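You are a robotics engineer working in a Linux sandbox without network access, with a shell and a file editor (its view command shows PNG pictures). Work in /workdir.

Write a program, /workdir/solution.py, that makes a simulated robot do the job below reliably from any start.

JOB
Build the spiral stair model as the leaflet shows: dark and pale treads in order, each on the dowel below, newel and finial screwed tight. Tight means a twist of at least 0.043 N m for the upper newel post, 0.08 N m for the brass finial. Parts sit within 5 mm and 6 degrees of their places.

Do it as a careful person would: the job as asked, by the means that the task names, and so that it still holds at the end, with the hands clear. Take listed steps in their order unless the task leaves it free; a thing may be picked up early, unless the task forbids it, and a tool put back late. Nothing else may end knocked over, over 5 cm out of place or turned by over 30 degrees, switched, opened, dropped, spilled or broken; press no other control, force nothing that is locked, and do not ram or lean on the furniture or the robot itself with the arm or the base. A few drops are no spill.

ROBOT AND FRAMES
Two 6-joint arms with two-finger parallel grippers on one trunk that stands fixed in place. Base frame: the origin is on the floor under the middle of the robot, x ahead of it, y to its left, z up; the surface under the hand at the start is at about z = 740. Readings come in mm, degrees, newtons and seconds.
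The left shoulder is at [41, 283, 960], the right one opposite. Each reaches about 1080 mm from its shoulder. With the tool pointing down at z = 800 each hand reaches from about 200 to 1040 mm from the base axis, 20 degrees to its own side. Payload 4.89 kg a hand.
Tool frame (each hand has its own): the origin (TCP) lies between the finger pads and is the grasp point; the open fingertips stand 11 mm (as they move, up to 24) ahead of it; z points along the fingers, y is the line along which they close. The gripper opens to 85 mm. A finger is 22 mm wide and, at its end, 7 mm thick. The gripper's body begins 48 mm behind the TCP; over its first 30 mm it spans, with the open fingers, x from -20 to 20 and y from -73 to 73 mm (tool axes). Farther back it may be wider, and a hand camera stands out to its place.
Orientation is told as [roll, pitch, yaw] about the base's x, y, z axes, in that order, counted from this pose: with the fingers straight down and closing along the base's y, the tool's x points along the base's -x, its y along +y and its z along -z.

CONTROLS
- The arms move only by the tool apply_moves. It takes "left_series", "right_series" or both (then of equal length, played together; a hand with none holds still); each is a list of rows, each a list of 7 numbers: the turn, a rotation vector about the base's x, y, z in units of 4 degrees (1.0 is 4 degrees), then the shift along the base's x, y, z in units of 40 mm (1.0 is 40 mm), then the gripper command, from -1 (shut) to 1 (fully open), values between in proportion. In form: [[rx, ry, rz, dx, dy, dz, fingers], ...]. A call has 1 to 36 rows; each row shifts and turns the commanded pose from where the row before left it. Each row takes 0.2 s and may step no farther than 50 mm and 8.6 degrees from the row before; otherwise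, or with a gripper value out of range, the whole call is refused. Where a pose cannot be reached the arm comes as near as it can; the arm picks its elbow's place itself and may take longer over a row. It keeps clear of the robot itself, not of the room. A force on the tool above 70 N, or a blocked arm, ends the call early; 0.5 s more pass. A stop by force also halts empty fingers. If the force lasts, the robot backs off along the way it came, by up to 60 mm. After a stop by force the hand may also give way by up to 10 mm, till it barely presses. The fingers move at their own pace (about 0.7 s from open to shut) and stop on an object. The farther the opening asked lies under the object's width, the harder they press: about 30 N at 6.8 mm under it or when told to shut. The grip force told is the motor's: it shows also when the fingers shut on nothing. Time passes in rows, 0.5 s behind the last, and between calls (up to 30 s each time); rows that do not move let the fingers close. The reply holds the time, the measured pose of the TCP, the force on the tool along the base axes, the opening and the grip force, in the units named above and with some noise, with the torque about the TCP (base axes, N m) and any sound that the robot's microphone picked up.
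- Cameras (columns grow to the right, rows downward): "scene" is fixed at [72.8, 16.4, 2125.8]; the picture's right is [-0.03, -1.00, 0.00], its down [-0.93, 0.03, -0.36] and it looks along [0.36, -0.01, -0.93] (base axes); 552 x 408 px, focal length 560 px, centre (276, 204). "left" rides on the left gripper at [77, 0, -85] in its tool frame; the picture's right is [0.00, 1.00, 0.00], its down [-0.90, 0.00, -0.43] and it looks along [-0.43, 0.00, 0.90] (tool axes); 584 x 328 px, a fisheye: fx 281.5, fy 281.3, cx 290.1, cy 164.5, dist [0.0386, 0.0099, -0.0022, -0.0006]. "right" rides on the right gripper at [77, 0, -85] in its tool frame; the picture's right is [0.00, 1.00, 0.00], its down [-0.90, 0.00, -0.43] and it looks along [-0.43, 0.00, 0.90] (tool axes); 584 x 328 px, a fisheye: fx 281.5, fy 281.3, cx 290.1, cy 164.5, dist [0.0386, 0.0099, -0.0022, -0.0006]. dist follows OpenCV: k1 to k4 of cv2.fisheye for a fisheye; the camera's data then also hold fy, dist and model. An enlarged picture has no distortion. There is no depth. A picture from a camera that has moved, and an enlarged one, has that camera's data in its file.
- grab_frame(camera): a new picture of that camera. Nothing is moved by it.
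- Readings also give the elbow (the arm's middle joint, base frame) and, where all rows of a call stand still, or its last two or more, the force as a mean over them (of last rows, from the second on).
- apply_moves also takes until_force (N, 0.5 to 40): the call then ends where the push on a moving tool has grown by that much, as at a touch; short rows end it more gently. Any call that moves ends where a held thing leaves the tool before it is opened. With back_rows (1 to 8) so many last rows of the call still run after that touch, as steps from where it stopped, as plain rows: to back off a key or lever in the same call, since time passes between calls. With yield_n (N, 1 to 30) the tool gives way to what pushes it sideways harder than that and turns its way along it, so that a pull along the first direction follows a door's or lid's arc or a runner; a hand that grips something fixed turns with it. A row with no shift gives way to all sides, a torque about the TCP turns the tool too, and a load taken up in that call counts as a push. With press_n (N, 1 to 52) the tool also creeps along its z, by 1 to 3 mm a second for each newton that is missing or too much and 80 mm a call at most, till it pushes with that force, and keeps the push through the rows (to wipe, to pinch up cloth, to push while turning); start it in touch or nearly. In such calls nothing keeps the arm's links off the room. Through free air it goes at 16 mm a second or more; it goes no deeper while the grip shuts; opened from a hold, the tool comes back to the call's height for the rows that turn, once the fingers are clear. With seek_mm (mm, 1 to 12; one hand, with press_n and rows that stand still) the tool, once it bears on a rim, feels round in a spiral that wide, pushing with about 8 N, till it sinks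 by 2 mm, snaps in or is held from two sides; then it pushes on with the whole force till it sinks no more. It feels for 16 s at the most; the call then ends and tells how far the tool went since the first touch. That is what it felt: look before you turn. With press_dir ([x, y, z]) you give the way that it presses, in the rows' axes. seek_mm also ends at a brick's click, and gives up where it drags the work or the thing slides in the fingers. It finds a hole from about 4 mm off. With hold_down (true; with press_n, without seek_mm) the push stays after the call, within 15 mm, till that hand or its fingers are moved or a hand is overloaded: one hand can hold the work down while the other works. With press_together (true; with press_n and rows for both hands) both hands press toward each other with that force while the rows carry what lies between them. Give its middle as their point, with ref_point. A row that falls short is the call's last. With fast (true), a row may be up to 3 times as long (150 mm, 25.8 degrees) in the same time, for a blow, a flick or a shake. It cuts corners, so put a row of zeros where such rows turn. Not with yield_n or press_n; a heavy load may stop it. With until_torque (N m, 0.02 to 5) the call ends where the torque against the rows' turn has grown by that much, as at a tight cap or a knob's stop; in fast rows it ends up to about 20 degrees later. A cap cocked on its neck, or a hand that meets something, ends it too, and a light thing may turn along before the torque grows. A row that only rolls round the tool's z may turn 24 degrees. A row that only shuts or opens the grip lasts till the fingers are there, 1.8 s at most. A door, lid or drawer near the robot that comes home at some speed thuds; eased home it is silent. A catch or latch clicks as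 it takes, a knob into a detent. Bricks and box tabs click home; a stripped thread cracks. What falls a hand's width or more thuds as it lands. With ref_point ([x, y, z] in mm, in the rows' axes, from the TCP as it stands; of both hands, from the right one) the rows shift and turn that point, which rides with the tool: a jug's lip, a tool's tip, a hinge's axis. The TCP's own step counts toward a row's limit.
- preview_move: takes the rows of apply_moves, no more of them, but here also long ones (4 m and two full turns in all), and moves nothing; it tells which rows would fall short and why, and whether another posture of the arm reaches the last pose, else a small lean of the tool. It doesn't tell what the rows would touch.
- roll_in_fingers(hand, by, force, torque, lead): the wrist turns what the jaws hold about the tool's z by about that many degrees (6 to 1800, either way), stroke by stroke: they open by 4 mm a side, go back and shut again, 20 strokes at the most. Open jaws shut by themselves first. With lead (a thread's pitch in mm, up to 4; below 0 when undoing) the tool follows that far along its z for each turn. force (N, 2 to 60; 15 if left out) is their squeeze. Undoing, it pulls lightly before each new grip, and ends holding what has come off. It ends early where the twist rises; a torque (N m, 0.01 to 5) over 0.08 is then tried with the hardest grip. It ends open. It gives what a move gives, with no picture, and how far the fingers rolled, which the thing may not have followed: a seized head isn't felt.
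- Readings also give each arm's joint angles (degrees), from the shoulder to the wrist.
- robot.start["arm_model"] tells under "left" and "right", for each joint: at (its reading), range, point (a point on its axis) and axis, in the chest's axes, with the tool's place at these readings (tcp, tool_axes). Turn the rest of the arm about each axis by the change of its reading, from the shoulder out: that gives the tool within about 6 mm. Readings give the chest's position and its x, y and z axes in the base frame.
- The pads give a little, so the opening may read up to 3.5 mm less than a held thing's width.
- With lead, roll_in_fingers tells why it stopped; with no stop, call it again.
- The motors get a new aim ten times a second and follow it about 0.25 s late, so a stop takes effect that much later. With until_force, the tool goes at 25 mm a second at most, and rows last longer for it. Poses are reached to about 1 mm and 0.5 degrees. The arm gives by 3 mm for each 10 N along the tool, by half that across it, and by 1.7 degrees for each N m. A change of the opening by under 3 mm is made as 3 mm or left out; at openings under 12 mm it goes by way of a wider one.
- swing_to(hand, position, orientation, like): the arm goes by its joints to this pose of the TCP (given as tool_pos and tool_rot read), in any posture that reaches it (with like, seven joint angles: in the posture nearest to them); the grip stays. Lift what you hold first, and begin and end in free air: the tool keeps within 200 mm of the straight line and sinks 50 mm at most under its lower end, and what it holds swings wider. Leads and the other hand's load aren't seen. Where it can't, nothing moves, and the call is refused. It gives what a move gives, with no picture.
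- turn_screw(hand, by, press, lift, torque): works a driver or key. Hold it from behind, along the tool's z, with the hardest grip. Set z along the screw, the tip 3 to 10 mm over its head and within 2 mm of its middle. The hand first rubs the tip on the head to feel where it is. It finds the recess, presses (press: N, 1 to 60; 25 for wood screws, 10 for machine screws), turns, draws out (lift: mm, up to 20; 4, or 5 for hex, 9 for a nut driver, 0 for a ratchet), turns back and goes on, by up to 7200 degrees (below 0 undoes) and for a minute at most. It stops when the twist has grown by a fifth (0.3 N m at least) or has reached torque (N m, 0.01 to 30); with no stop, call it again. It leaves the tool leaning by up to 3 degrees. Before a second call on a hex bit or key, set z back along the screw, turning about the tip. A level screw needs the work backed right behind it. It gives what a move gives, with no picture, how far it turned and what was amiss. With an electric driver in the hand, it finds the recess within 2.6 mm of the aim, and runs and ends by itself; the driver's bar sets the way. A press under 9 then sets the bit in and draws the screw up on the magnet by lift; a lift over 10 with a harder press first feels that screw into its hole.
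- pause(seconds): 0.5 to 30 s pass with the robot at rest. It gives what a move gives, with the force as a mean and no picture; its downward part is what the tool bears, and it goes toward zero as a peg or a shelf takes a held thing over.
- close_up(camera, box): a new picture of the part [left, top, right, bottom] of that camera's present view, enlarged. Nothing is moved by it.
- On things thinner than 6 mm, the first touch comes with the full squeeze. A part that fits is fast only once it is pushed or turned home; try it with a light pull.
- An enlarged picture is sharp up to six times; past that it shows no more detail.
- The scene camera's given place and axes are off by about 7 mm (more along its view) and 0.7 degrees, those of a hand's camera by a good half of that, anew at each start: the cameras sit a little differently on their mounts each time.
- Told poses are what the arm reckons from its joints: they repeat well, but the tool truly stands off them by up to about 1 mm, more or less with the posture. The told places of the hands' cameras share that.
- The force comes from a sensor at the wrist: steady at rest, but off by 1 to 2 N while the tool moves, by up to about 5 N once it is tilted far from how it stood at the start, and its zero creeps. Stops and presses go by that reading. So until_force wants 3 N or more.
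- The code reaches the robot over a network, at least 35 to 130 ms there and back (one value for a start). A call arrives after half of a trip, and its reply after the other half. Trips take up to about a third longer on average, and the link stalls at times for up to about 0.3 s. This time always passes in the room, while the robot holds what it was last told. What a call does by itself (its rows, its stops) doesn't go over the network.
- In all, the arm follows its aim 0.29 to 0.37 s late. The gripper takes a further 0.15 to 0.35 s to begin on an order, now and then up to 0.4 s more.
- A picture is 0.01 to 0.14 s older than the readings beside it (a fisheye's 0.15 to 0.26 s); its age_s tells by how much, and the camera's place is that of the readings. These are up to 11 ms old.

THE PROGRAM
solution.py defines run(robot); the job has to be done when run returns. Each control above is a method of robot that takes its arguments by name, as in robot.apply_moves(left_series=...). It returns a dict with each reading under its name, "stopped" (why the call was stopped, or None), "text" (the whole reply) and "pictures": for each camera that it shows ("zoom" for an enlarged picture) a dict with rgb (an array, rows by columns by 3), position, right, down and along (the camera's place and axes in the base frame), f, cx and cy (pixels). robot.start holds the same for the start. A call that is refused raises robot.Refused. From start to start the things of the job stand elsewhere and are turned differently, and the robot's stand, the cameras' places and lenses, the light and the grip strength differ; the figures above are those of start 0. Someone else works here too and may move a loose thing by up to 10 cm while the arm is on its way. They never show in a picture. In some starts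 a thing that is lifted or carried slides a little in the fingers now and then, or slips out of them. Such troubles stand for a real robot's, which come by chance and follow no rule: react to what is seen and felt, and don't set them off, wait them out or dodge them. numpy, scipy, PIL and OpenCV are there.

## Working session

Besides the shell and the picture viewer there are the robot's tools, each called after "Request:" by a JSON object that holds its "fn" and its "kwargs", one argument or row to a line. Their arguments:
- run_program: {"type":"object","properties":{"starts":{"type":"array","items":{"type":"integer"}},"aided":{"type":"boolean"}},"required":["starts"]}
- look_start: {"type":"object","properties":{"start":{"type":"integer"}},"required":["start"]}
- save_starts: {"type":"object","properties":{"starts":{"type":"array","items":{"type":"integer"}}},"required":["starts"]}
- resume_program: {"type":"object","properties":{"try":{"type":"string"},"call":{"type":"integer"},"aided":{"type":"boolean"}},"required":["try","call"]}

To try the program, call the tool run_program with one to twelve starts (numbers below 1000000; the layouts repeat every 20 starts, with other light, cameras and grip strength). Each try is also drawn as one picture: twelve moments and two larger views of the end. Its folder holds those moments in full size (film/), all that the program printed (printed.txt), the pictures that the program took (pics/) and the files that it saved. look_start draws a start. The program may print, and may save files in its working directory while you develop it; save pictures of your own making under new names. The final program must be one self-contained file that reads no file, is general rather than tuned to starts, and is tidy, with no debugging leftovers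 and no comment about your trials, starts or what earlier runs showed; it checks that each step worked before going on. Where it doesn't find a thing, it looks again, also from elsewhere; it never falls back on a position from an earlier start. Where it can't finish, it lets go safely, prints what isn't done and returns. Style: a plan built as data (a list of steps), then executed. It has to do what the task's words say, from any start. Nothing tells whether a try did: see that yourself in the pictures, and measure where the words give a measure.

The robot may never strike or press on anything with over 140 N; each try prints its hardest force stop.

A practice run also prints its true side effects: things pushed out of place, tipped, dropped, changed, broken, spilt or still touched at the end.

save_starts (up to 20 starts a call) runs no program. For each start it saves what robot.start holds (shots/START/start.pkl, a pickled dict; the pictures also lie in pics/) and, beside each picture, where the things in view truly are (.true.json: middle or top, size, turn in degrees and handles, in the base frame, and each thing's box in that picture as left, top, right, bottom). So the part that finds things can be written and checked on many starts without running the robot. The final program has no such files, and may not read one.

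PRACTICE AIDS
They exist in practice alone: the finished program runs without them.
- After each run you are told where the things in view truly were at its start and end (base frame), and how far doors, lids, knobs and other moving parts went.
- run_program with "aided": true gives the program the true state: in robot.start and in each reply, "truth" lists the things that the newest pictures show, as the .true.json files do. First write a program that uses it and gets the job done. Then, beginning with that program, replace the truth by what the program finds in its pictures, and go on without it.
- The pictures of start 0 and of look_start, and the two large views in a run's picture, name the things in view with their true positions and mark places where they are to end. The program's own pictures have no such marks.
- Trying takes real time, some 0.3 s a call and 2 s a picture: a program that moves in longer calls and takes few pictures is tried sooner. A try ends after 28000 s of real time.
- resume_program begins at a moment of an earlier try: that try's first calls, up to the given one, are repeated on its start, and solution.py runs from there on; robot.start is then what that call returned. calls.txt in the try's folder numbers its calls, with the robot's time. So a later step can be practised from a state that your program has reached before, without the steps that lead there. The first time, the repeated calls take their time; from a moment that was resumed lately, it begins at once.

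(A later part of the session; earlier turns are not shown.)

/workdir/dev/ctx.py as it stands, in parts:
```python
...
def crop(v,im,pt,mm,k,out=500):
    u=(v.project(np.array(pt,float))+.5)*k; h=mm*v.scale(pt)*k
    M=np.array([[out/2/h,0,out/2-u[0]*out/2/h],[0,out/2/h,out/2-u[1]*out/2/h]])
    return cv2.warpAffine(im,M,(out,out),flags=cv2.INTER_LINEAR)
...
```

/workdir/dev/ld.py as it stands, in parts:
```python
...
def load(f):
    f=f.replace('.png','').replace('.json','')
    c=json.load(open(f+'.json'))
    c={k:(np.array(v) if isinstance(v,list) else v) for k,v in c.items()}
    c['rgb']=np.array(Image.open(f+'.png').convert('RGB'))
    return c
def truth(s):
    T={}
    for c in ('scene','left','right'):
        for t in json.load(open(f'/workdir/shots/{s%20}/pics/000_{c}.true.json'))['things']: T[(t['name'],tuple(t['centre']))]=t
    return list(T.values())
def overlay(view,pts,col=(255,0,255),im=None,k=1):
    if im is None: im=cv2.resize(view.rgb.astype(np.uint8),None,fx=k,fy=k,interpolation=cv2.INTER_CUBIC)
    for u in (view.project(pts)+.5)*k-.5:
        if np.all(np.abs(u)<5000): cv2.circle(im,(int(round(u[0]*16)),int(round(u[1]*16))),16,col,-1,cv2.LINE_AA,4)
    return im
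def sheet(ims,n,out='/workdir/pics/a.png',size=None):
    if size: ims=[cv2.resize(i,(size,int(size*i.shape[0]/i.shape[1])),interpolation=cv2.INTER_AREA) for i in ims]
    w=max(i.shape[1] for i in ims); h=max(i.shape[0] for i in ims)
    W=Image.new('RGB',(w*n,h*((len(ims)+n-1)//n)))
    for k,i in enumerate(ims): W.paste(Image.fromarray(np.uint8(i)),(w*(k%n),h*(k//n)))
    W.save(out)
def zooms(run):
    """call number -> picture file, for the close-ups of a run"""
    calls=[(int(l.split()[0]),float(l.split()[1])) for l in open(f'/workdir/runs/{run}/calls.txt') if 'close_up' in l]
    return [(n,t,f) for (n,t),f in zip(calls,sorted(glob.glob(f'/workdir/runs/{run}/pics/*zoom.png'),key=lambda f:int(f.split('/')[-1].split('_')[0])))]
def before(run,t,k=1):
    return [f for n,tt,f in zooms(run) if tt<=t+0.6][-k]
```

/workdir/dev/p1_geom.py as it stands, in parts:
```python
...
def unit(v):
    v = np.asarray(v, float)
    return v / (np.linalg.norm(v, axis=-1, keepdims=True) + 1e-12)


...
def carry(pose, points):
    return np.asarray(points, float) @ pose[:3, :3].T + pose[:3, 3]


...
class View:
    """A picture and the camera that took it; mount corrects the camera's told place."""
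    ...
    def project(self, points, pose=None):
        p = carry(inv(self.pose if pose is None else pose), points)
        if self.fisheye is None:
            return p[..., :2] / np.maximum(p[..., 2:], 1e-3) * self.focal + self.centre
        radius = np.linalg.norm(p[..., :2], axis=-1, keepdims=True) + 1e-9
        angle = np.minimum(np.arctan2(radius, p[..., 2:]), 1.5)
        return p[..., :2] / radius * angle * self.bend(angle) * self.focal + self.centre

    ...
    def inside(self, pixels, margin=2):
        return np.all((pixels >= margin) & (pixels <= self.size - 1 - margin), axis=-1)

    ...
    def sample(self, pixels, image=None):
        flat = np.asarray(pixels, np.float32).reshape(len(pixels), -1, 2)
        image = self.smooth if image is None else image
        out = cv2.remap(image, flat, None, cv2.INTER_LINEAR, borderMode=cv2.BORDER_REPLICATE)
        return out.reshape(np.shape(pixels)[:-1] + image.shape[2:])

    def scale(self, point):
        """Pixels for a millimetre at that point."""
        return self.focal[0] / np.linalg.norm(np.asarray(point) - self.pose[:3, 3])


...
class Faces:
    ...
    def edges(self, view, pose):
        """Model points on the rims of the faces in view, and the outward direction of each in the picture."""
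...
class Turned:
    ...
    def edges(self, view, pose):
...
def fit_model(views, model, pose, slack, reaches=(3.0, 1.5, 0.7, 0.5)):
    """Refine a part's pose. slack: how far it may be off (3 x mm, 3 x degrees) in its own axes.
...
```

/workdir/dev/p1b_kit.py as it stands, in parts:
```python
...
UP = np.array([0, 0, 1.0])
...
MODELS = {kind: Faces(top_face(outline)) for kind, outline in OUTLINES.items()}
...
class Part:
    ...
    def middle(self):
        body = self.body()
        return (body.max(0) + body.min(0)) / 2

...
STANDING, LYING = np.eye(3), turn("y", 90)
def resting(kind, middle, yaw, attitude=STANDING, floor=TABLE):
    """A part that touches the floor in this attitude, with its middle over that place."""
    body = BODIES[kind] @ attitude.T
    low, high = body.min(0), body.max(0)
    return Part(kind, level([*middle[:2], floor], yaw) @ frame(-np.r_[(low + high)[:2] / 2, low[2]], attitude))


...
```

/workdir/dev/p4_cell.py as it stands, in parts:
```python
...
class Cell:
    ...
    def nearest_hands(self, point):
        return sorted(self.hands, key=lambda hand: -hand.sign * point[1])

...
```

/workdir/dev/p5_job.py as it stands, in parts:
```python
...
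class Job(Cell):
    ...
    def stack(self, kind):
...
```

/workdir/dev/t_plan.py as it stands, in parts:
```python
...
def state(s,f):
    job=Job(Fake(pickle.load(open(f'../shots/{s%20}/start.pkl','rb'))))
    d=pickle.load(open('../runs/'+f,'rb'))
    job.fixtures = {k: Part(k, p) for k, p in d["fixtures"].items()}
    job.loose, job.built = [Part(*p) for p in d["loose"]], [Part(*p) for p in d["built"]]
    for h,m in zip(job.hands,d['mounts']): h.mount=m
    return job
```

```bash
cd /workdir/runs; ls; for s in 108 109 110 111; do d=$(ls -d 02*_start$s | tail -1); echo "== $d"; cat $d/log.txt | cut -c1-170 | tail -32; done
```

```text
002_start0
003_start0
003_start1
003_start2
003_start3
004_start0
005_start0
006_start0
007_start0
008_start0
008_start18
008_start2
008_start7
009_start0
010_start0
011_start0
012_start0
013_start0
014_start0
015_start0
016_start0
017_start0
018_start1
018_start2
018_start7
019_start1
019_start2
019_start7
020_start100
020_start101
020_start102
020_start103
020_start104
020_start105
020_start106
020_start107
020_start108
020_start109
021_start110
021_start111
021_start112
021_start113
021_start114
021_start115
021_start116
021_start117
021_start118
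021_start119
021_start124
021_start125
== 020_start108
stopped left : the force on the tool changed by as much as was asked; the commanded p [551.1 5.1 904.9] [-0.70 -0.90 -1.10]
   sink 3.00 [-0.68 1.81 7.5]
seat -0.00
placed [0.36 0.21 -0.53] 0.07 0.18 0.64
== state 9 t 1704.60 call 917
inspect dark [-0.19 -0.87 -0.45] 0.13 0.99
grip right (-9, 0, 32) 32.50
sight [-1.26 1.51 0.48] [0.02 0.29 1.15] 0.74 newel [-0.56 0.88] 0.98
on [0.12 0.21]
   sink 2.62 [-0.73 -0.50 5.2]
seat -0.38
placed [0.76 -0.32 -1.13] 0.01 0.21 0.84
== state 10 t 1766.90 call 945
inspect pale [0.05 -0.69 0.15] 0.08 1.00
grip right (-9, 0, 32) 32.50
sight [-1.89 1.64 0.55] [0.02 0.43 0.45] 0.77 newel [-0.32 -0.20] 1.00
on [-0.09 -0.14]
   sink 2.86 [0.03 -0.68 6.3]
seat -0.14
placed [0.65 -0.11 -0.57] -0.20 0.61 0.91
== state 11 t 1822.60 call 972
!! TROUBLE no pale part is to be had t 1822.60
stock la br br
plinth [552.9 8.1 763.5] 87.55 0.74
!! TROUBLE no pale part is to be had t 1874.10
flat pale [684.2 382.4] 0.40
stock la br br
plinth [552.9 8.0 764.0] 87.52 0.70
!! TROUBLE no pale part is to be had t 1953.40
stock la br br
plinth [552.7 8.0 764.1] 87.53 0.74
!! TROUBLE no pale part is to be had t 2032.30
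== 020_start109
plinth [597.8 7.4 762.4] -176.75 0.78
post [2.15 1.10 -0.33] 0.06 0.92
inspect post [-0.17 -0.24 0.75] 0.97 0.74
grip right (0, 45, 0) 12.00
sight [0.90 0.35 -0.71] [-0.15 0.22 -0.81] 0.93 newel [-1.16 -2.36] 0.37
   sink 1.06 [-0.47 -0.14 5.9]
missed -2.94
   sink 0.87 [-0.34 0.04 5.4]
missed -3.03
   sink 1.06 [-0.53 -0.16 5.4]
missed -2.94
   sink 1.16 [-0.27 -0.26 5.9]
missed -2.84
   sink 1.17 [-0.57 0.03 5.7]
missed -2.83
   sink 1.06 [-0.54 -0.38 5.4]
missed -2.94
   sink 1.16 [-0.48 -0.49 6.2]
missed -2.84
!! TROUBLE the post part does not go on the newel t 779.20
stock pa pa da pa pa pa la po br br
plinth [597.5 7.4 762.3] -176.70 0.76
post [3.8 -0.93 -0.50] 0.05 0.92
inspect post [0.19 0.11 0.44] 0.54 0.71
grip right (0, -45, 0) 12.00
sight [0.46 -3.1 -1.18] [0.93 -0.21 -1.21] 0.92 newel [1.48 -0.56] 0.28
!! TROUBLE the newel is not where it was t 911.60
stopped right ): the force on the tool changed by as much as was asked; the commanded  [768.0 -148.3 856.7] [0.40 0.00 -0.20]
stock pa pa pa da pa pa la po br br br
plinth [597.7 7.1 762.4] -176.71 0.79
post [0.00 0.00 0.00] 0.00 0.00
!! TROUBLE the post is not in its stand t 1015.10
== 021_start110
inspect post [-2.79 1.58 0.26] 5.55 0.74
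grip right (-61, 0, 25) 11.50
put down [-0.09 0.07 -1.21]
post [-9.4 0.27 3.9] 0.03 0.85
inspect post [-1.21 -0.11 -2.26] 2.02 0.71
grip left (0, 0, 0) 11.50
sight [1.28 1.78 -3.4] [-0.57 0.84 0.00] 0.89 newel [0.16 1.48] 0.66
stopped left : the force on the tool changed by as much as was asked; the commanded p [580.2 -54.3 974.5] [3.2 0.10 0.30]
stopped left : the force on the tool changed by as much as was asked; the commanded p [580.2 -54.3 974.5] [0.80 0.50 1.00]
stopped left : the force on the tool changed by as much as was asked; the commanded p [580.1 -54.2 974.5] [0.50 0.30 0.90]
stopped left : the force on the tool changed by as much as was asked; the commanded p [580.1 -54.3 974.5] [0.60 0.30 1.10]
caught [1.39 -0.14 4.8]
roll [581.6 -54.2 974.0] 360.00 None
roll [582.7 -53.9 972.9] 360.00 None
roll [582.3 -54.1 971.7] 360.00 None
roll [582.3 -53.7 971.3] 305.00 the twist at the wrist rose to the torque asked for
roll [582.1 -54.3 971.4] 1.00 the twist at the wrist rose to the torque asked for
tight 1.63
placed [0.39 -0.60 -0.36] 0.00 0.17 0.91
inspect finial [-0.47 0.33 0.09] 1.10 0.67
grip right (13, 180, -30) 22.80
stopped right ): the held thing left the tool; the commanded pose is now the measured  [715.5 12.1 874.1] [1.00 -1.00 -0.20]
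!! TROUBLE the right hand was stopped on its way t 555.60
stock pa pa pa pa pa pa pa pa pa da da da la br br
plinth by plinth [0.68 1.94 -1.86] 0.04 0.66
brass collar [553.1 -492.2 752.1] [0.00 -0.00 1.00] 1.00
brass finial [695.8 110.3 739.8] [0.00 0.00 1.00] 0.54
inspect finial [0.04 0.27 0.08] 0.02 0.67
grip left (0, -148, 0) 22.30
stopped left : the held thing left the tool; the commanded pose is now the measured o [684.5 96.1 871.1] [0.40 -0.40 -0.10]
!! TROUBLE the left hand was stopped on its way t 636.80
== state 1 t 636.80 call 242
== 021_start111
mount left [0.33 -2.39 2.43 -0.20 -0.15 -0.27] 6 0.13
mount right [-0.54 2.82 3.6 -0.02 0.34 0.04] 6 0.08
standing post 770.00 -100.00 0.84
stock pa pa pa pa pa pa pa pa da da pa da la po br br
plinth by plinth [-1.17 0.28 -1.31] 0.00 0.65
dowel -176.88 [0.28 0.26 0.42 0.27]
brass finial [740.2 -42.7 750.7] [0.73 -0.69 -0.00] 0.95
brass collar [957.3 -240.6 751.2] [0.00 -0.00 1.00] 1.00
post [-1.14 -0.87 0.35] 0.09 0.92
inspect post [0.21 -0.24 -0.47] 0.82 0.76
grip right (0, 0, 0) 12.00
sight [2.29 -1.15 -1.95] [0.46 0.73 -0.00] 0.95 newel [-0.32 0.16] 0.68
stopped right ): the force on the tool changed by as much as was asked; the commanded  [769.6 -100.3 840.2] [-0.10 -0.20 0.90]
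put down [0.40 0.30 0.40]
standing post 770.00 -100.00 0.85
stock pa pa pa pa pa pa pa pa da da pa da la po br br
plinth by plinth [-1.54 0.04 -1.37] -0.04 0.66
dowel -176.88 [0.28 0.27 0.45 0.28]
post [-0.99 -0.63 0.31] 0.06 0.93
inspect post [-0.56 1.08 0.65] 0.78 0.80
grip left (0, 0, 0) 12.00
!! TROUBLE the post part slipped out t 275.60
standing post 770.00 -100.00 0.83
stock pa pa pa pa pa pa pa pa da da pa da la po br br
plinth by plinth [-1.00 0.03 -1.20] -0.01 0.64
dowel -176.87 [0.28 0.27 0.45 0.28]
post [-1.18 -1.05 0.28] 0.06 0.93
inspect post [0.23 -0.24 0.20] 1.55 0.76
grip right (0, 45, 0) 11.50
stopped right ): the held thing left the tool; the commanded pose is now the measured  [638.2 83.4 1001.7] [-0.60 -0.10 -0.20]
!! TROUBLE the right hand was stopped on its way t 361.20
== state 0 t 361.20 call 154
```

```bash
cd /workdir/dev; cat ed.py ld.py fk.sh t_fake.py t_dbg2.py t_stock.py ctx.py
```

```text
def sub(f,a,b,n=1):
    s=open(f).read(); assert s.count(a)>=1,(f,a); assert n==0 or s.count(a)==n,(f,a,s.count(a)); open(f,'w').write(s.replace(a,b))
def between(f,a,b,new):
    s=open(f).read(); i=s.index(a); j=s.index(b,i) if b else len(s); open(f,'w').write(s[:i]+new+s[j:])
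import json,pickle,numpy as np,sys,glob,cv2
from PIL import Image
sys.path.insert(0,'/workdir/dev')
def load(f):
    f=f.replace('.png','').replace('.json','')
    c=json.load(open(f+'.json'))
    c={k:(np.array(v) if isinstance(v,list) else v) for k,v in c.items()}
    c['rgb']=np.array(Image.open(f+'.png').convert('RGB'))
    return c
def truth(s):
    T={}
    for c in ('scene','left','right'):
        for t in json.load(open(f'/workdir/shots/{s%20}/pics/000_{c}.true.json'))['things']: T[(t['name'],tuple(t['centre']))]=t
    return list(T.values())
def overlay(view,pts,col=(255,0,255),im=None,k=1):
    if im is None: im=cv2.resize(view.rgb.astype(np.uint8),None,fx=k,fy=k,interpolation=cv2.INTER_CUBIC)
    for u in (view.project(pts)+.5)*k-.5:
        if np.all(np.abs(u)<5000): cv2.circle(im,(int(round(u[0]*16)),int(round(u[1]*16))),16,col,-1,cv2.LINE_AA,4)
    return im
def sheet(ims,n,out='/workdir/pics/a.png',size=None):
    if size: ims=[cv2.resize(i,(size,int(size*i.shape[0]/i.shape[1])),interpolation=cv2.INTER_AREA) for i in ims]
    w=max(i.shape[1] for i in ims); h=max(i.shape[0] for i in ims)
    W=Image.new('RGB',(w*n,h*((len(ims)+n-1)//n)))
    for k,i in enumerate(ims): W.paste(Image.fromarray(np.uint8(i)),(w*(k%n),h*(k//n)))
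    W.save(out)
def zooms(run):
    """call number -> picture file, for the close-ups of a run"""
    calls=[(int(l.split()[0]),float(l.split()[1])) for l in open(f'/workdir/runs/{run}/calls.txt') if 'close_up' in l]
    return [(n,t,f) for (n,t),f in zip(calls,sorted(glob.glob(f'/workdir/runs/{run}/pics/*zoom.png'),key=lambda f:int(f.split('/')[-1].split('_')[0])))]
def before(run,t,k=1):
    return [f for n,tt,f in zooms(run) if tt<=t+0.6][-k]
export OMP_NUM_THREADS=1 OPENBLAS_NUM_THREADS=1; (python3 t_fake.py $1 0 1 2 3 4 5 6 7 8 9 > /tmp/a.txt 2>&1 &  python3 t_fake.py $1 10 11 12 13 14 15 16 17 18 19 > /tmp/b.txt 2>&1; wait); cat /tmp/a.txt /tmp/b.txt
from t_plan import *
import ctx, os
G=ctx.__dict__; G['log']=lambda *a:None
OUT=[]
def play(s,poses,**o):
    for p in poses[::3]+poses[-1:]:
        if not s.arm.reaches(p,-1.2): OUT.append('UNREACH'); break
    p=poses[-1]; r=s.readings
    r[s.side+'_tool_pos']=p[:3,3]; r[s.side+'_tool_rot']=Rotation.from_matrix(p[:3,:3]@DOWN).as_euler('xyz',degrees=True)
    r[s.side+'_mean force']=np.zeros(3); r['stopped']=None; r['time']=r.get('time',0)+0.2*len(poses)+.6
    r[s.side+'_finger_gap']=s.opening if s.opening>0 else s.want
Hand.play=play
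def zoom(s,points,margin=1.15):
    v=copy(s.lens); v.pose=s.pose@s.camera
    return v.without(carry(s.pose,gripper_corners(np.maximum(gripper_boxes(s.gap)[:4],[-99,-99,-62]))))
Hand.zoom=zoom
def roll(s,**o): s.readings['fingers rolled']=0; return 'twist'
Hand.roll=roll
Cell.inspect=lambda s,h,p:None
G['fit_near']=lambda v,p,*a:(p,1.0)
LAST={}
def fih(v,p,h): LAST['held']=p; return p,1.0
G['fit_in_hand']=fih
def fn(v,pose):
    h=LAST['held']; b=h.body()
    sh=v.without([b]).shows(carry(pose,rod(6,0,STUD))).mean()
    if sh<0.95: OUT.append('HIDDEN%.1f'%sh)
    return np.zeros(3),1.0
G['fit_newel']=fn
G['fit_on_newel']=lambda v,g,s:(g[0],1.0)
pick0=Cell.pick
sp0=Job.sighting_pose
def sp(s,h,k,g,seat,pts):
    r=sp0(s,h,k,g,seat,pts)
    if h.held and r is not None:
        o=(turn("z",-yaw_of(r))@(r-seat@g.pose)[:3,3]).round()
        if abs(o[1])>1: OUT[-1]+="(%d,%d)"%tuple(o[:2])
    return r
Job.sighting_pose=sp
def pick(s,h,p,g):
    h.want=g.width; OUT.append(h.side[0]+str(g.name[2])+('m' if g.name[1]==180 and p.kind in SHADES and g.name[0]==0 else '')); pick0(s,h,p,g)
Cell.pick=pick
put0=Cell.put_down
def put(s,h,p): OUT[-1]+='>'; put0(s,h,p)
Cell.put_down=put
def setup(s,seed):
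    rng=np.random.default_rng(seed*100+s); job=scene(s); job.ready=True
    f=f'../runs/020_start{100+s}/state1.pkl'
    if os.path.exists(f):
        d=pickle.load(open(f,'rb'))
        if 'leaflet' in d['fixtures']: job.fixtures['leaflet']=Part('leaflet',d['fixtures']['leaflet'])
    def free(p,m=8):
        pts=job.obstacles(p)[:,:2]; b=p.body()[::3,:2]
        return min(np.linalg.norm(pts-q,axis=1).min() for q in b)>m and (p.kind=='plinth' or job.floor_at(p.middle()[:2])==TABLE)
    while 1:
        p=resting('finial',rng.uniform([430,-420],[900,-50]),rng.uniform(0,360),LYING)
        if free(p,25): job.loose.append(p); break
    if seed:
        for p in [job.plinth]+[job.loose[i] for i in rng.permutation(len(job.loose))[:4]]:
            old=p.pose
            for _ in range(30):
                if p.kind=='post': break
                p.pose=shifted(old,polar(rng.uniform(30,100),rng.uniform(0,360)))@level((0,0,0),rng.uniform(-20,20)*(p.kind!='finial'))
                if free(p): break
                p.pose=old
    for h in job.hands: h.move(at_height(h.pose,LOOKOUT))
    return job
if __name__=='__main__':
  seed=int(sys.argv[1])
  for s in map(int,sys.argv[2:]):
    job=setup(s,seed); OUT.clear(); t0=time.time(); job.make_way(); OUT.append("|")
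    for action,kind in PLAN:
        try: getattr(job,action)(kind)
        except Trouble as t:
            OUT.append(f'[{t}]')
            for h in job.hands: h.held=None; h.opening=85; h.move(at_height(h.pose,LOOKOUT))
            job.feared=[]; job.count_in(Part(kind,job.seats(kind)[0]))
        if len(job.built) in (3,9,15):
            try: job.measure_plinth()
            except Trouble as t: OUT.append(f'[mp {t}]')
    job.finish()
    print(s,' '.join(OUT),round(time.time()-t0),flush=True)
from t_fake import *
job=setup(int(sys.argv[2]),int(sys.argv[1]))
try:
    for action,kind in PLAN: getattr(job,action)(kind)
except Trouble as t:
    print(t,len(job.built),'plinth',job.plinth.pose[:2,3],yaw_of(job.plinth.pose),'stand',job.fixtures['stand'].pose[:2,3])
    for p in job.loose:
      if p.kind==kind:
        pts=job.obstacles(p); print(p.pose[:3,3].round(),p.pose[:3,2].round(2),yaw_of(p.pose))
        for g in moving_grips(p)[:8]:
            print(' ',g.name,[[(h.arm.reaches(backed(p.pose@g.pose,r),4),round(h.clearance(backed(p.pose@g.pose,r),pts,g.opening))) for r in (0,45)] for h in job.hands])
    p=resting(kind,(0,0),0)
    for g in fitting_grips(p)[:8]:
        seat=job.seats(kind)[0]; pts=job.obstacles(); lift=job.shoulder()+STUD+DEPTH[kind]-seat[2,3]
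        print('seat',g.name,[(job.can_hold(h,seat,g,pts,(0,lift/2,lift)),job.sighting_pose(h,kind,g,seat,pts) is not None) for h in job.hands])
from t_plan import *
import ctx
G=ctx.__dict__; G['log']=lambda *a:print('  ',*[np.round(x,2) if isinstance(x,(np.ndarray,float,np.floating)) else x for x in a])
def surveys(run):
    """lists of (time, file) of survey pictures"""
    out=[];last=-1e9
    lines={int(l.split()[0]):l for l in open(f'/workdir/runs/{run}/calls.txt') if l.split() and l.split()[0].isdigit()}
    z=zooms(run); cur=[]
    for n,t,f in z:
        c=json.load(open(f.replace('.png','.json')))
        wide=c['f']<450 and abs(c['position'][2]-1205)<25
        if wide and len(cur)<18: cur.append((t,f))
        else:
            if len(cur)>=8: out.append(cur)
            cur=[]
    return out
def views_of(job,sv):
    n=8 if len(sv)<18 else 18; out=[]
    for k,(t,f) in enumerate(sv[:n]):
        h=job.hands[k>=n//2]; v=View(load(f),h.mount); v=h.without_fingers(v,v.told@inv(h.camera),85)
        out.append((h,v))
    return out
if __name__=='__main__':
  for s in map(int,sys.argv[1:]):
    run=f'020_start{s}'; S=surveys(run); print(run,[(round(x[0][0]),len(x)) for x in S])
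    states={int(l.split()[2]):float(l.split()[4]) for l in open(f'../runs/{run}/log.txt') if l.startswith('== state')}
    for sv in S[:1]+S[1:][-1:]:
        k=max([k for k,t in states.items() if t<sv[0][0]],default=0)
        job=state(s,f'{run}/state{max(k,1)}.pkl')
        if k==0: job.built=[]
        t0=time.time(); print(' t',sv[0][0],'built',k); job.take_stock(views_of(job,sv)); print('   stand',job.fixtures['stand'].pose[:2,3],'missing',job.missing(OUTLINES),round(time.time()-t0,1),[(p.kind,p.pose[:2,3].round().tolist()) for p in job.loose if p.kind in('wood','brass')])
from ld import *
exec(''.join(open('/workdir/dev/'+f).read() for f in ('p1_geom.py','dbg.py','p1b_kit.py','p2_hand.py','p3_find.py','p4_cell.py','p5_job.py')))
def crop(v,im,pt,mm,k,out=500):
    u=(v.project(np.array(pt,float))+.5)*k; h=mm*v.scale(pt)*k
    M=np.array([[out/2/h,0,out/2-u[0]*out/2/h],[0,out/2/h,out/2-u[1]*out/2/h]])
    return cv2.warpAffine(im,M,(out,out),flags=cv2.INTER_LINEAR)
log=lambda *a:print(*a)
```

```bash
cd /workdir/runs; for s in 112 113 124 125; do d=021_start$s; echo "== $d"; cat $d/log.txt | cut -c1-170 | tail -n +3 | head -40; ls $d | tr '\n' ' '; done; cat ../dev/t_plan.py
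```

```text
== 021_start112
standing post 768.00 -248.00 0.83
stock pa pa pa pa pa pa pa da da pa pa la po br br wo
mount left [-2.43 -2.84 2.80 -0.13 -0.36 0.10] 6 0.07
mount right [-0.67 3.8 -7.6 -0.11 -0.14 0.15] 6 0.06
standing post 770.00 -250.00 0.82
stock pa pa pa pa pa pa da da pa pa da pa la po br br
plinth by plinth [-0.61 0.01 -2.00] -0.04 0.63
dowel 179.90 [0.28 0.27 0.47 0.27]
brass collar [537.3 -417.9 751.6] [0.00 -0.00 1.00] 1.00
brass finial [794.0 -201.4 750.8] [-0.41 0.91 0.01] 0.98
post [-0.61 -0.24 -0.08] 0.12 0.93
inspect post [-0.94 -0.08 1.61] 2.17 0.76
grip right (0, 0, 0) 12.00
## dropped lay [455.0 165.0] t 157.10
standing post 516.00 -418.00 0.40
stock pa pa pa pa pa pa pa da pa pa da da la br br br
plinth by plinth [0.25 0.11 -1.13] 0.12 0.79
dowel -179.98 [0.27 0.26 0.48 0.27]
brass post [546.3 192.2 745.5] [0.95 0.30 0.07] 0.85
!! TROUBLE no post part is to be had t 213.10
standing post 516.00 -418.00 0.39
stock pa pa pa pa pa pa pa da pa pa da da la br br br
plinth by plinth [-0.29 -0.22 -1.48] -0.24 0.69
dowel 179.88 [0.28 0.26 0.48 0.27]
brass post [546.5 192.0 745.5] [0.95 0.30 0.08] 0.84
!! TROUBLE no post part is to be had t 262.90
== state 0 t 262.90 call 124
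calls.txt film film.png leaflet.png log.txt pics printed.txt solution.py state0.pkl == 021_start113
mount left [-4.6 -0.61 -0.71 0.11 0.34 -0.39] 6 0.09
mount right [3.3 -3.3 -4.6 -0.11 -0.19 0.14] 6 0.12
standing post 820.00 -150.00 0.87
stock pa pa pa pa da pa pa pa pa pa da da la po br br
plinth by plinth [-0.88 -1.71 -2.07] 0.00 0.86
dowel 4.83 [0.51 0.29 0.27 0.27]
brass collar [737.1 -398.4 752.1] [-0.00 -0.00 1.00] 1.00
brass finial [827.2 -115.8 750.8] [0.87 0.50 0.01] 0.98
post [-1.48 -0.68 0.47] 0.07 0.86
inspect post [0.06 0.33 0.34] 0.99 0.79
grip right (0, 0, 0) 11.90
## dropped lay [455.0 -220.0] t 161.50
standing post 728.00 -392.00 0.37
stock pa pa pa pa pa pa pa da pa pa da da la br br br
plinth by plinth [-0.28 -1.19 -2.35] -0.04 0.85
dowel 4.82 [0.51 0.27 0.28 0.27]
brass post [441.4 -220.2 745.2] [-0.93 -0.33 0.13] 0.81
!! TROUBLE no post part is to be had t 212.80
standing post 726.00 -392.00 0.37
stock pa pa pa pa pa pa da pa pa da pa da la br br br
plinth by plinth [-0.70 -1.55 -2.21] 0.00 0.85
dowel 4.84 [0.51 0.29 0.28 0.27]
brass post [440.4 -220.5 745.2] [-0.93 -0.33 0.14] 0.83
!! TROUBLE no post part is to be had t 261.90
== state 0 t 261.90 call 123
calls.txt film film.png leaflet.png log.txt pics printed.txt solution.py state0.pkl == 021_start124
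mount left [1.79 0.81 -0.22 0.02 -0.00 0.31] 6 0.13
cal right [437.3 -308.2 756.5] 0.77
mount right [-3.1 2.18 7.2 0.22 0.15 0.34] 6 0.12
flat pale [779.6 340.9] 0.74
standing post 820.00 -198.00 0.86
stock pa pa pa pa pa pa pa pa da da da pa la po br br
plinth by plinth [-0.45 0.49 -2.04] -0.07 0.78
dowel -177.10 [0.29 0.27 0.46 0.28]
brass collar [706.5 -499.5 752.0] [0.00 -0.00 1.00] 1.00
brass finial [798.5 -333.1 750.8] [0.08 -1.00 0.01] 0.97
post [0.82 -0.63 0.83] 0.05 0.91
inspect post [-0.79 -0.50 1.52] 2.06 0.76
grip right (0, 0, 0) 12.00
## dropped lay [400.0 275.0] t 166.20
standing post 698.00 -488.00 0.44
stock pa pa pa pa pa pa pa pa pa da da da la br br br
plinth by plinth [-0.39 0.69 -1.77] 0.04 0.76
dowel -177.06 [0.29 0.27 0.46 0.28]
brass post [477.4 225.8 745.5] [0.91 -0.41 0.06] 0.83
!! TROUBLE no post part is to be had t 226.40
standing post 698.00 -488.00 0.44
stock pa pa pa pa pa pa pa pa da da pa da la br br br
plinth by plinth [-0.28 0.74 -2.39] 0.04 0.76
dowel -177.07 [0.28 0.27 0.46 0.28]
brass post [477.5 225.6 745.5] [0.91 -0.41 0.07] 0.82
!! TROUBLE no post part is to be had t 279.30
== state 0 t 279.30 call 126
calls.txt film film.png leaflet.png log.txt pics printed.txt solution.py state0.pkl == 021_start125
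mount left [-1.08 -0.51 1.24 -0.37 -0.04 0.24] 6 0.09
mount right [-1.18 6.1 3.2 0.09 0.40 0.14] 6 0.12
standing post 820.00 -200.00 0.87
stock pa pa pa pa pa pa pa da pa pa da da la po br br
plinth by plinth [-0.32 -1.66 -2.06] -0.04 0.72
dowel -179.14 [0.28 0.27 0.45 0.27]
brass finial [556.8 -439.4 750.9] [0.86 0.51 -0.00] 0.99
brass collar [723.9 -228.3 751.2] [0.00 0.00 1.00] 1.00
post [-0.39 0.96 0.84] 0.17 0.94
inspect post [-0.74 -1.04 0.13] 1.53 0.78
grip right (0, 0, 0) 12.00
## dropped lay [510.0 165.0] t 163.20
standing post 544.00 -426.00 0.62
stock pa pa pa pa pa pa pa pa pa da da da la po br br br
plinth by plinth [0.15 -1.79 -1.61] -0.05 0.72
dowel -179.15 [0.28 0.27 0.46 0.28]
post [-4.0 0.21 -1.93] 7.59 0.10
!! TROUBLE the post is not where it was t 222.10
standing post 542.00 -426.00 0.59
stock pa pa pa pa pa pa pa pa pa da da da la po br br br
plinth by plinth [-0.08 -2.05 -2.31] -0.01 0.70
dowel -179.12 [0.28 0.27 0.46 0.27]
post [-1.49 -1.25 -3.2] 7.65 0.10
!! TROUBLE the post is not where it was t 276.00
== state 0 t 276.00 call 127
calls.txt film film.png leaflet.png log.txt pics printed.txt solution.py state0.pkl from ctx import *; import time

class Fake:
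    def __init__(s,d): s.start=d
def scene(s):
    job=Job(Fake(pickle.load(open(f'../shots/{s}/start.pkl','rb'))))
    for t in truth(s):
        k=[k for k in ('dark','pale','landing','collar','plinth','post') if k in t['name']][0]; c=t['centre']
        if k=='plinth': job.fixtures[k]=Part(k,level([c[0],c[1],PLINTH_TOP],t['yaw']-90))
        elif k=='post': job.fixtures['stand']=Part('stand',level([c[0],c[1],762],t['yaw'])); job.loose.append(Part(k,level([c[0],c[1],857.5],0)))
        else: job.loose.append(resting(k,c,t["yaw"]))
    return job
if __name__=='__main__':
  for s in map(int,sys.argv[1:]):
    job=scene(s); out=[]; t0=time.time()
    for action,kind in PLAN[:-1]:
        while 1:
            parts=sorted([p for p in job.loose if p.kind==kind],key=lambda p:np.linalg.norm(p.middle()-job.plinth.pose[:3,3]))
            moves=((p,d,job.first_move(p,d,job.obstacles(p))) for d in range(2) for p in parts)
            p,d,m=next((f for f in moves if f[2]),(None,0,None))
            if m is None: out.append('FAIL'); job.loose.remove(parts[0]); job.built.append(Part(kind,inv(job.plinth.pose)@job.seats(kind)[0])); break
            job.loose.remove(p)
            if d: job.loose.append(Part(kind,m[2])); out.append('relay'+str(m[1].name).replace(' ',''))
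            else: job.built.append(Part(kind,inv(job.plinth.pose)@m[2])); out.append(m[0].side[0]+str(m[1].name[2])+('m' if m[1].name[1]==180 and kind in SHADES else '')); break
    print(s,' '.join(out),round(time.time()-t0))
def state(s,f):
    job=Job(Fake(pickle.load(open(f'../shots/{s%20}/start.pkl','rb'))))
    d=pickle.load(open('../runs/'+f,'rb'))
    job.fixtures = {k: Part(k, p) for k, p in d["fixtures"].items()}
    job.loose, job.built = [Part(*p) for p in d["loose"]], [Part(*p) for p in d["built"]]
    for h,m in zip(job.hands,d['mounts']): h.mount=m
    return job
```

```bash
cd /workdir/dev; cat > t4.py <<'E'
from t_plan import *
ims=[]
for s,t,xy in ((112,213.1,(490,175)),(113,212.8,(490,-203)),(124,226.4,(430,248))):
    job=state(s,f'021_start{s}/state0.pkl')
    p=[p for p in job.loose if p.kind=='post'][0]
    f=before(f'021_start{s}',t); h=job.nearest_hands(p.middle())[0]
    v=View(load(f),h.mount)
    flat=resting('post',p.middle(),np.degrees(np.arctan2(p.pose[1,2],p.pose[0,2])),LYING)
    pose,share=fit_model([v],MODELS['post'],flat.pose,(0.1,9,9,25,0.05,0.01),(5,3,2,1,.6))
    print(s,share,pose[:3,3],pose[:3,2])
    im=overlay(v,carry(pose,MODELS['post'].edges(v,pose)[0]),k=2)
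    ims.append(crop(v,im,Part('post',pose).middle(),75,2,800))
sheet(ims,3)
E
python3 t4.py
```

```text
112 0.6846473029045643 [548.11451455 192.77927136 745.88157298] [9.55363562e-01 2.95432423e-01 3.85004913e-04]
113 0.6008230452674898 [ 441.85049464 -220.06514063  745.96174232] [-9.39630522e-01 -3.42190705e-01  5.85724879e-05]
124 0.725 [479.15353942 225.00492488 745.86665963] [ 9.09904059e-01 -4.14818571e-01  3.95222812e-04]
```

View /workdir/pics/a.png

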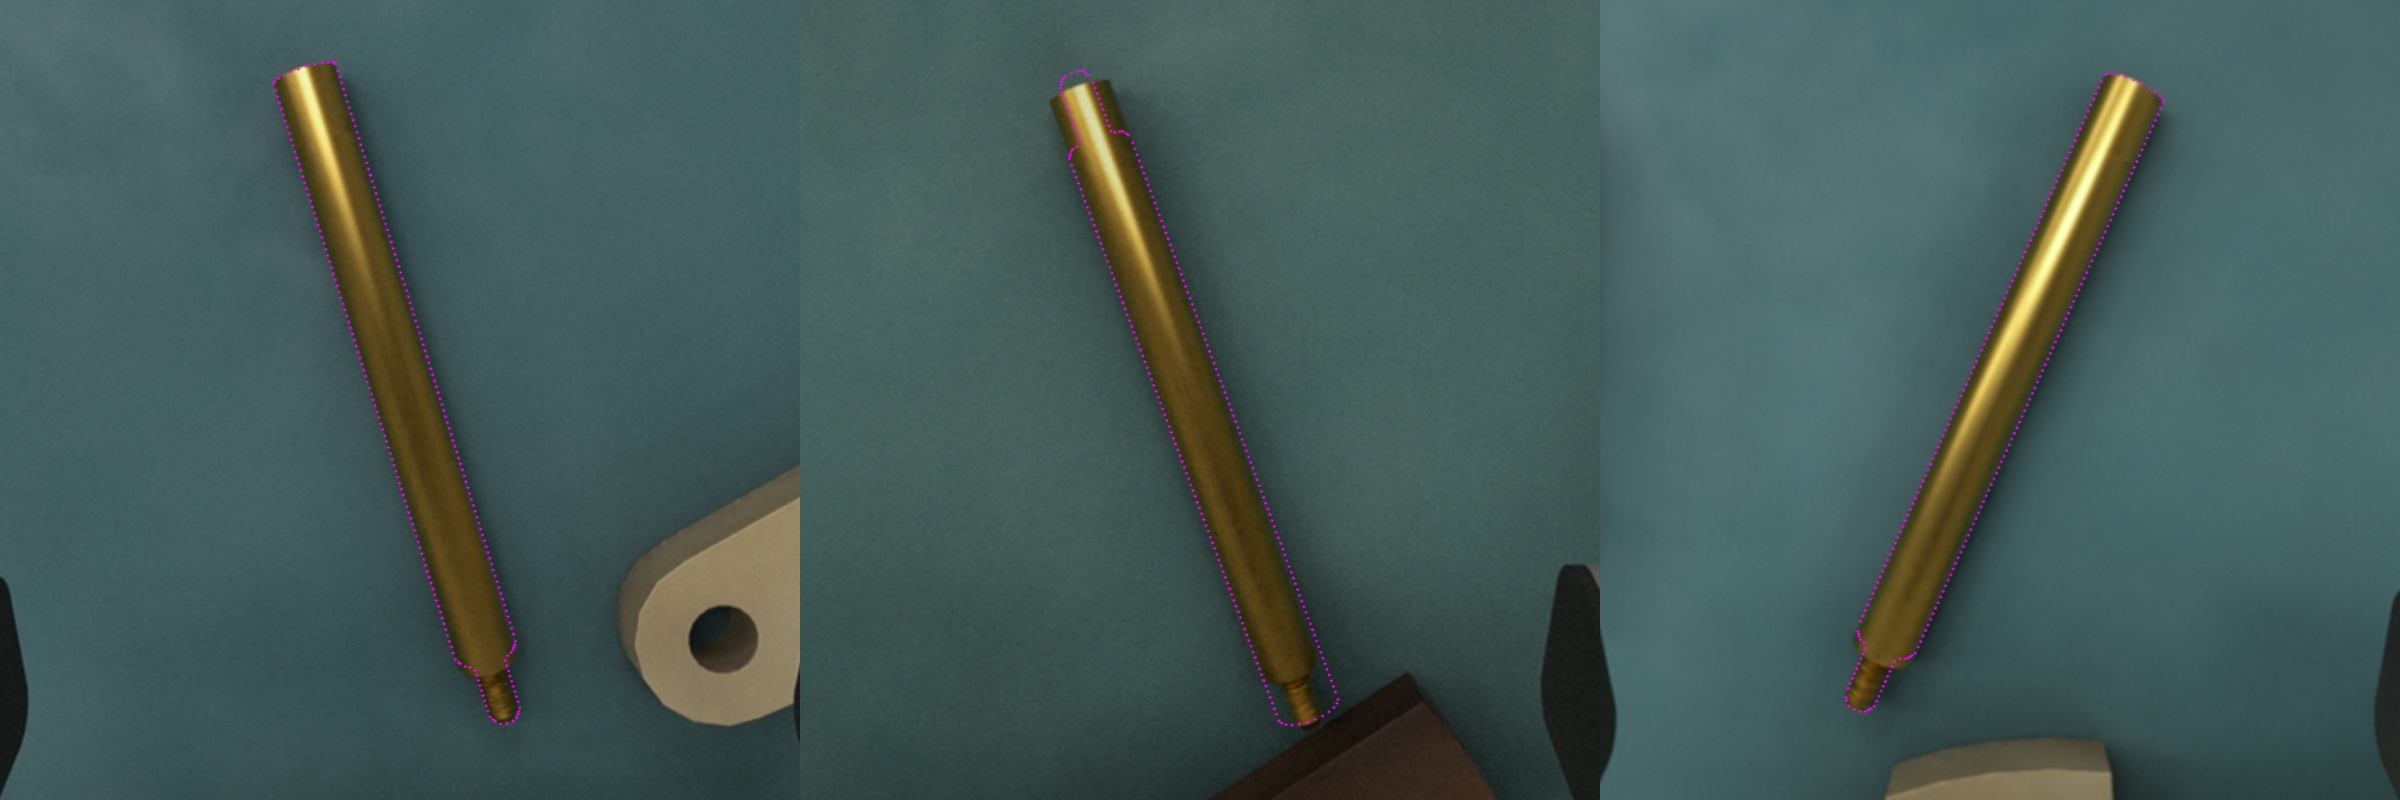

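```bash
cd /workdir/dev; cat > t4.py <<'E'
from t_plan import *
ims=[]
for s,t,e in ((112,213.1,0),(113,212.8,180),(124,226.4,0)):
    job=state(s,f'021_start{s}/state0.pkl')
    p=[p for p in job.loose if p.kind=='post'][0]
    f=before(f'021_start{s}',t); h=job.nearest_hands(p.middle())[0]
    v=View(load(f),h.mount)
    flat=resting('post',p.middle(),e+np.degrees(np.arctan2(p.pose[1,2],p.pose[0,2])),LYING)
    pose,share=fit_model([v],MODELS['post'],flat.pose,(0.1,9,9,25,0.05,0.01),(5,3,2,1,.6))
    print(s,share,v.scale(pose[:3,3]),v.pose[:3,3]-pose[:3,3])
    z,y=np.meshgrid(np.arange(-125,25,.0625),np.arange(-10,10,.0625))
    im=v.sample(v.project(carry(pose,np.stack([0*z,y,z],-1))),v.rgb).copy()
    im=np.uint8(np.clip(im*1.6,0,255))
    for q in (-114,0,13): im[:, int((q+125)*16)][::4]=(255,0,255)
    for q in (-6,-3,3,6): im[int((q+10)*16),::8]=(255,0,255)
    ims.append(im)
sheet(ims,1)
print([t for t in truth(0) if 'post' in t['name']])
E
python3 t4.py
```

```text
112 0.6846473029045643 2.9705979769331776 [-68.59197575 -19.09826832 199.94777646]
113 0.6390041493775933 3.0090729362725157 [-68.56150476 -16.08638769 207.54819526]
124 0.725 3.007597207542019 [-58.16298651  23.77934176 202.71371536]
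[{'name': 'upper newel post', 'centre': [820.0, -150.0, 807.0], 'size': [12.0, 12.0, 127.0], 'yaw': -90.0, 'tilt': 0, 'foot_top_z': [744.0, 871.0]}]
```

View /workdir/pics/a.png

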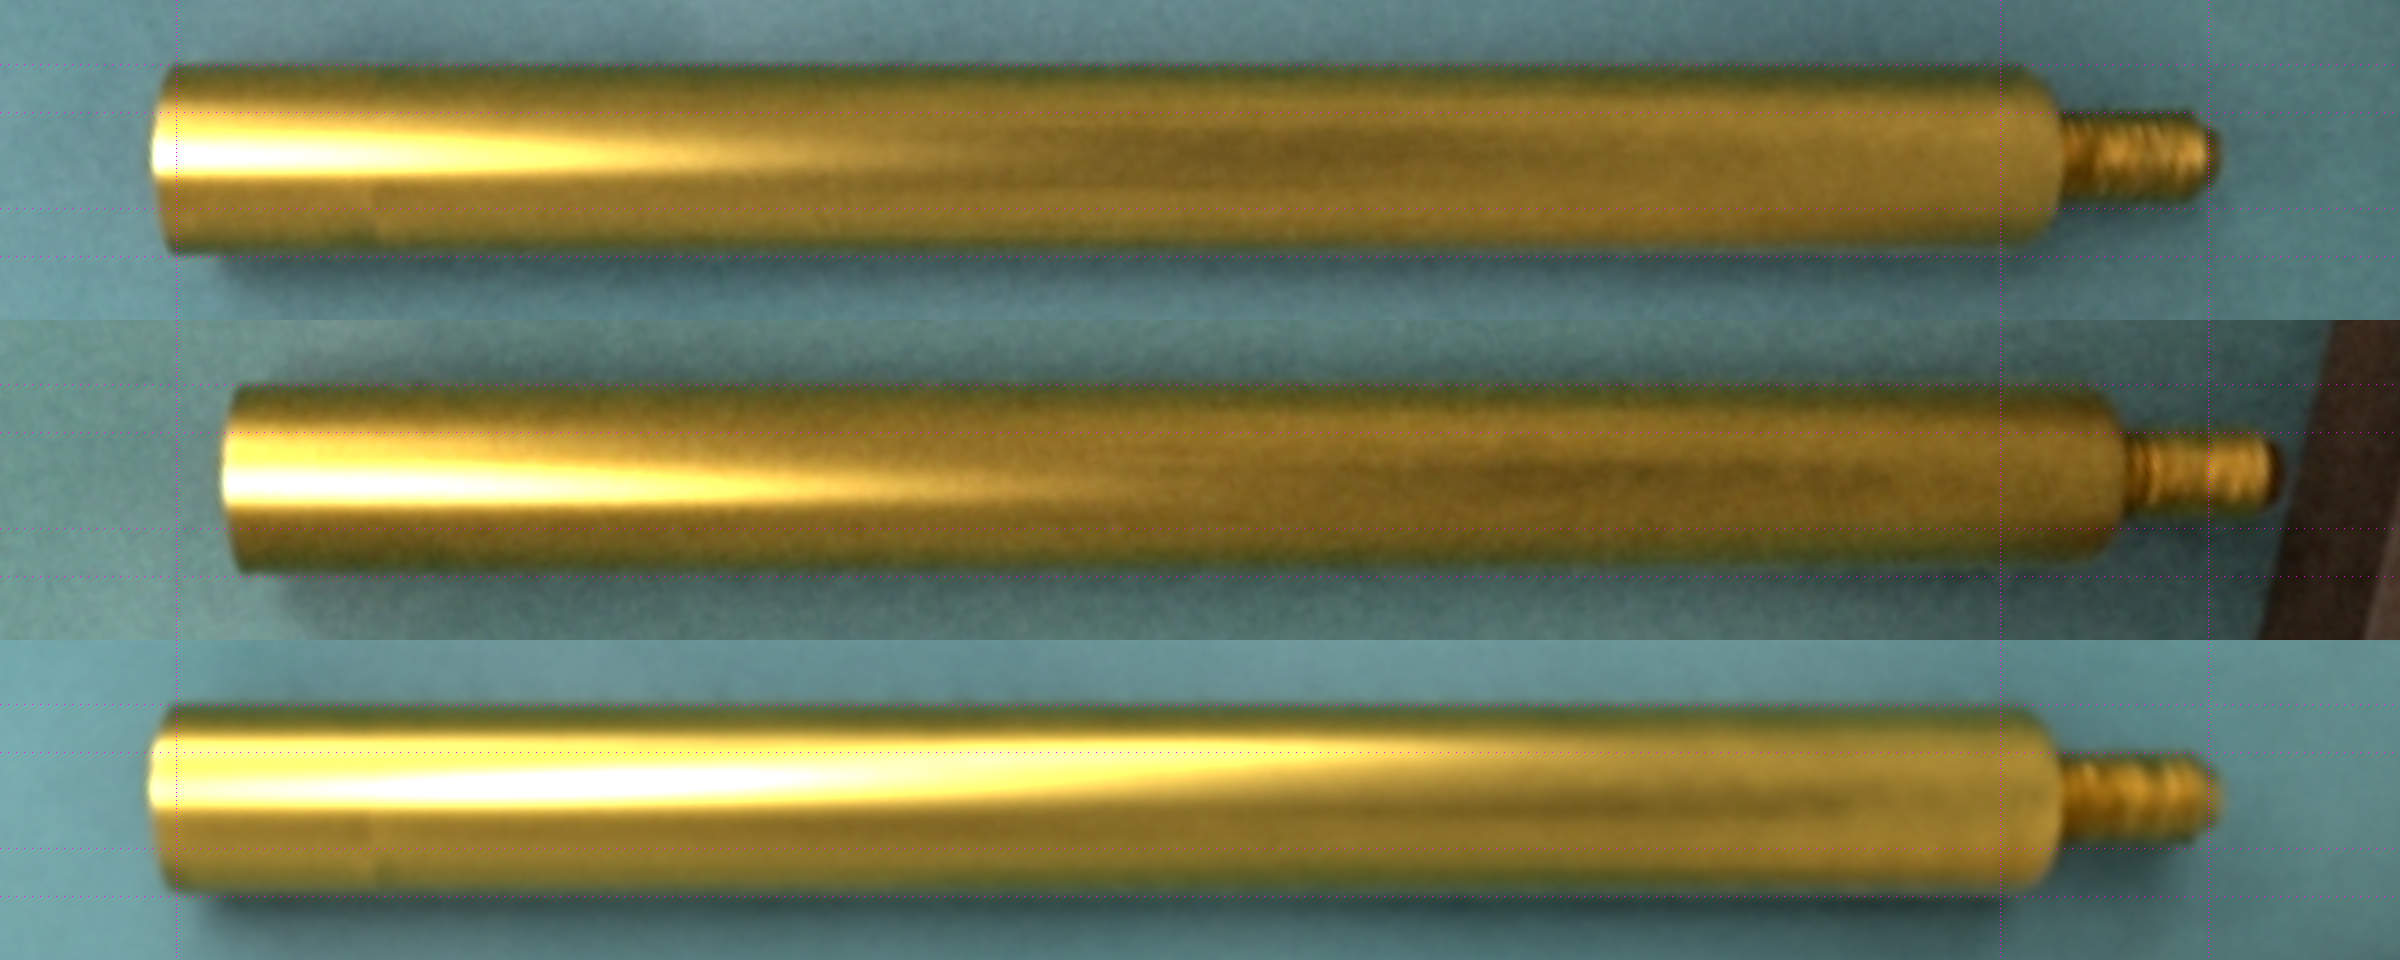

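```bash
cd /workdir/dev; cat t_newel.py; cat > t4.py <<'E'
from t_plan import *
ims=[]
def side(v,xy,z0,marks):
    d=unit(np.r_[v.pose[:2,3]-xy,0]); a=np.cross([0,0,1],d)
    y,z=np.meshgrid(np.arange(-12,12,.05),np.arange(22,-14,-.05))
    im=v.sample(v.project(np.r_[xy,z0]+y[...,None]*a+z[...,None]*UP),v.rgb).copy()
    im=np.uint8(np.clip(im*1.6,0,255))
    for q in marks: im[int((22-q)*20),::4]=(255,0,255)
    e=v.pose[:3,3]-np.r_[xy,z0]; print('elev',np.degrees(np.arctan2(e[2],np.hypot(*e[:2]))).round(),'scale',v.scale(np.r_[xy,z0]).round(1))
    return im
for s in (112,113,124,125):
    run=f'021_start{s}'
    job=state(s,f'{run}/state0.pkl')
    xy=np.array([t for t in truth(s) if 'post' in t['name']][0]['centre'][:2])
    for n,t,f in zooms(run):
        if 110<t<160:
            c=load(f)
            if np.linalg.norm(c['position'][:2]-xy)<260 and np.linalg.norm(c['position'][:2]-xy)>150:
                v=View(c,job.hands[1].mount)
                if v.inside(v.project(np.r_[xy,858])) and v.scale(np.r_[xy,858])>2.5: ims.append(side(v,xy,858,(0,13)))
sheet(ims[:8],4)
E
python3 t4.py
```

```text
from ctx import *
import os,re
def cases():
    out=[]
    for s in (100,102,103,104,105,106,107,108,109):
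        run=f'020_start{s}'; sts={int(f.split('state')[-1][:-4]):pickle.load(open(f,'rb')) for f in glob.glob(f'../runs/{run}/state*.pkl')}
        st=sts[max(sts)]; xy=st['fixtures']['plinth'][:2,3]
        calls=open(f'../runs/{run}/calls.txt').read().split('\n')
        Z=zooms(run); tpost=[float(l.split()[4]) for l in open(f'../runs/{run}/log.txt') if l.startswith('== state 7 ')]
        for (n0,_,_),(n,t,f) in zip(Z,Z[1:]):
            if n==n0+1:
                d=load(f); m=0 if json.load(open(f[:-4]+'.json'))['position'] is None else None
                out.append((s,t,f,st['mounts'],level((*xy,UPPER_SHOULDER if tpost and t>tpost[0] else LOWER_SHOULDER),0)))
        hands=[l.split()[1] for l in re.findall(r'^(grip \w+).*\n(?:stopped.*\n)*sight',open(f'../runs/{run}/log.txt').read(),re.M)]
        k=[i for i,o in enumerate(out) if o[0]==s]
        assert len(hands)==len(k),(s,len(hands),len(k))
        for i,h in zip(k,hands): out[i]=out[i][:3]+(out[i][3][h=='right'],out[i][4],h)
    return out
def fit_newel(view, pose):
    shifts = grid(np.arange(-5, 5, 0.12), np.arange(-5, 5, 0.12), [0])
    light = np.log(cv2.GaussianBlur(view.rgb, (0, 0), 0.12 * view.scale(pose[:3, 3])) + 15)
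    brass = np.clip((light[..., 1] - light[..., 2] - 0.3) / 0.15, 0, 1)
    score = 0
    for radius, z in ((6.0, -1.0), (5.2, 0), (3.0, STUD - 1.2), (2.0, STUD)):
        rims = [carry(pose, polar(radius + by, np.arange(0, 360, 10), z)) for by in (-0.2, 0.2)]
        inner, outer = (view.project(shifts[:, None] + rim) for rim in rims)
        step = np.linalg.norm(view.sample(inner, light) - view.sample(outer, light), axis=2)
        score = score + np.mean(np.tanh(step / 0.25) * view.sample(inner, brass), axis=1) / 4
    b=score.argmax()
    return shifts[b], float(score.max()), score[np.linalg.norm(shifts-shifts[b],axis=1)>1.2].max()
if __name__=='__main__':
  R={}
  for s,t,f,m,pose,h in cases():
    v=View(load(f),m); by,sc,sec=fit_newel(v,pose); R.setdefault((s,h),[]).append((t,by[0],by[1],sc,sec))
  for k,r in R.items():
    r=np.array(r); md=np.median(r[:,1:3],0)
    print(k,' '.join('%.1f/%.0f/%.0f'%(np.linalg.norm(x[1:3]-md),100*x[3],100*x[4]) for x in r))
elev 44.0 scale 6.2
elev 43.0 scale 6.2
elev 42.0 scale 6.0
elev 42.0 scale 6.0
elev 43.0 scale 6.2
elev 44.0 scale 6.2
elev 44.0 scale 6.2
elev 44.0 scale 6.2
```

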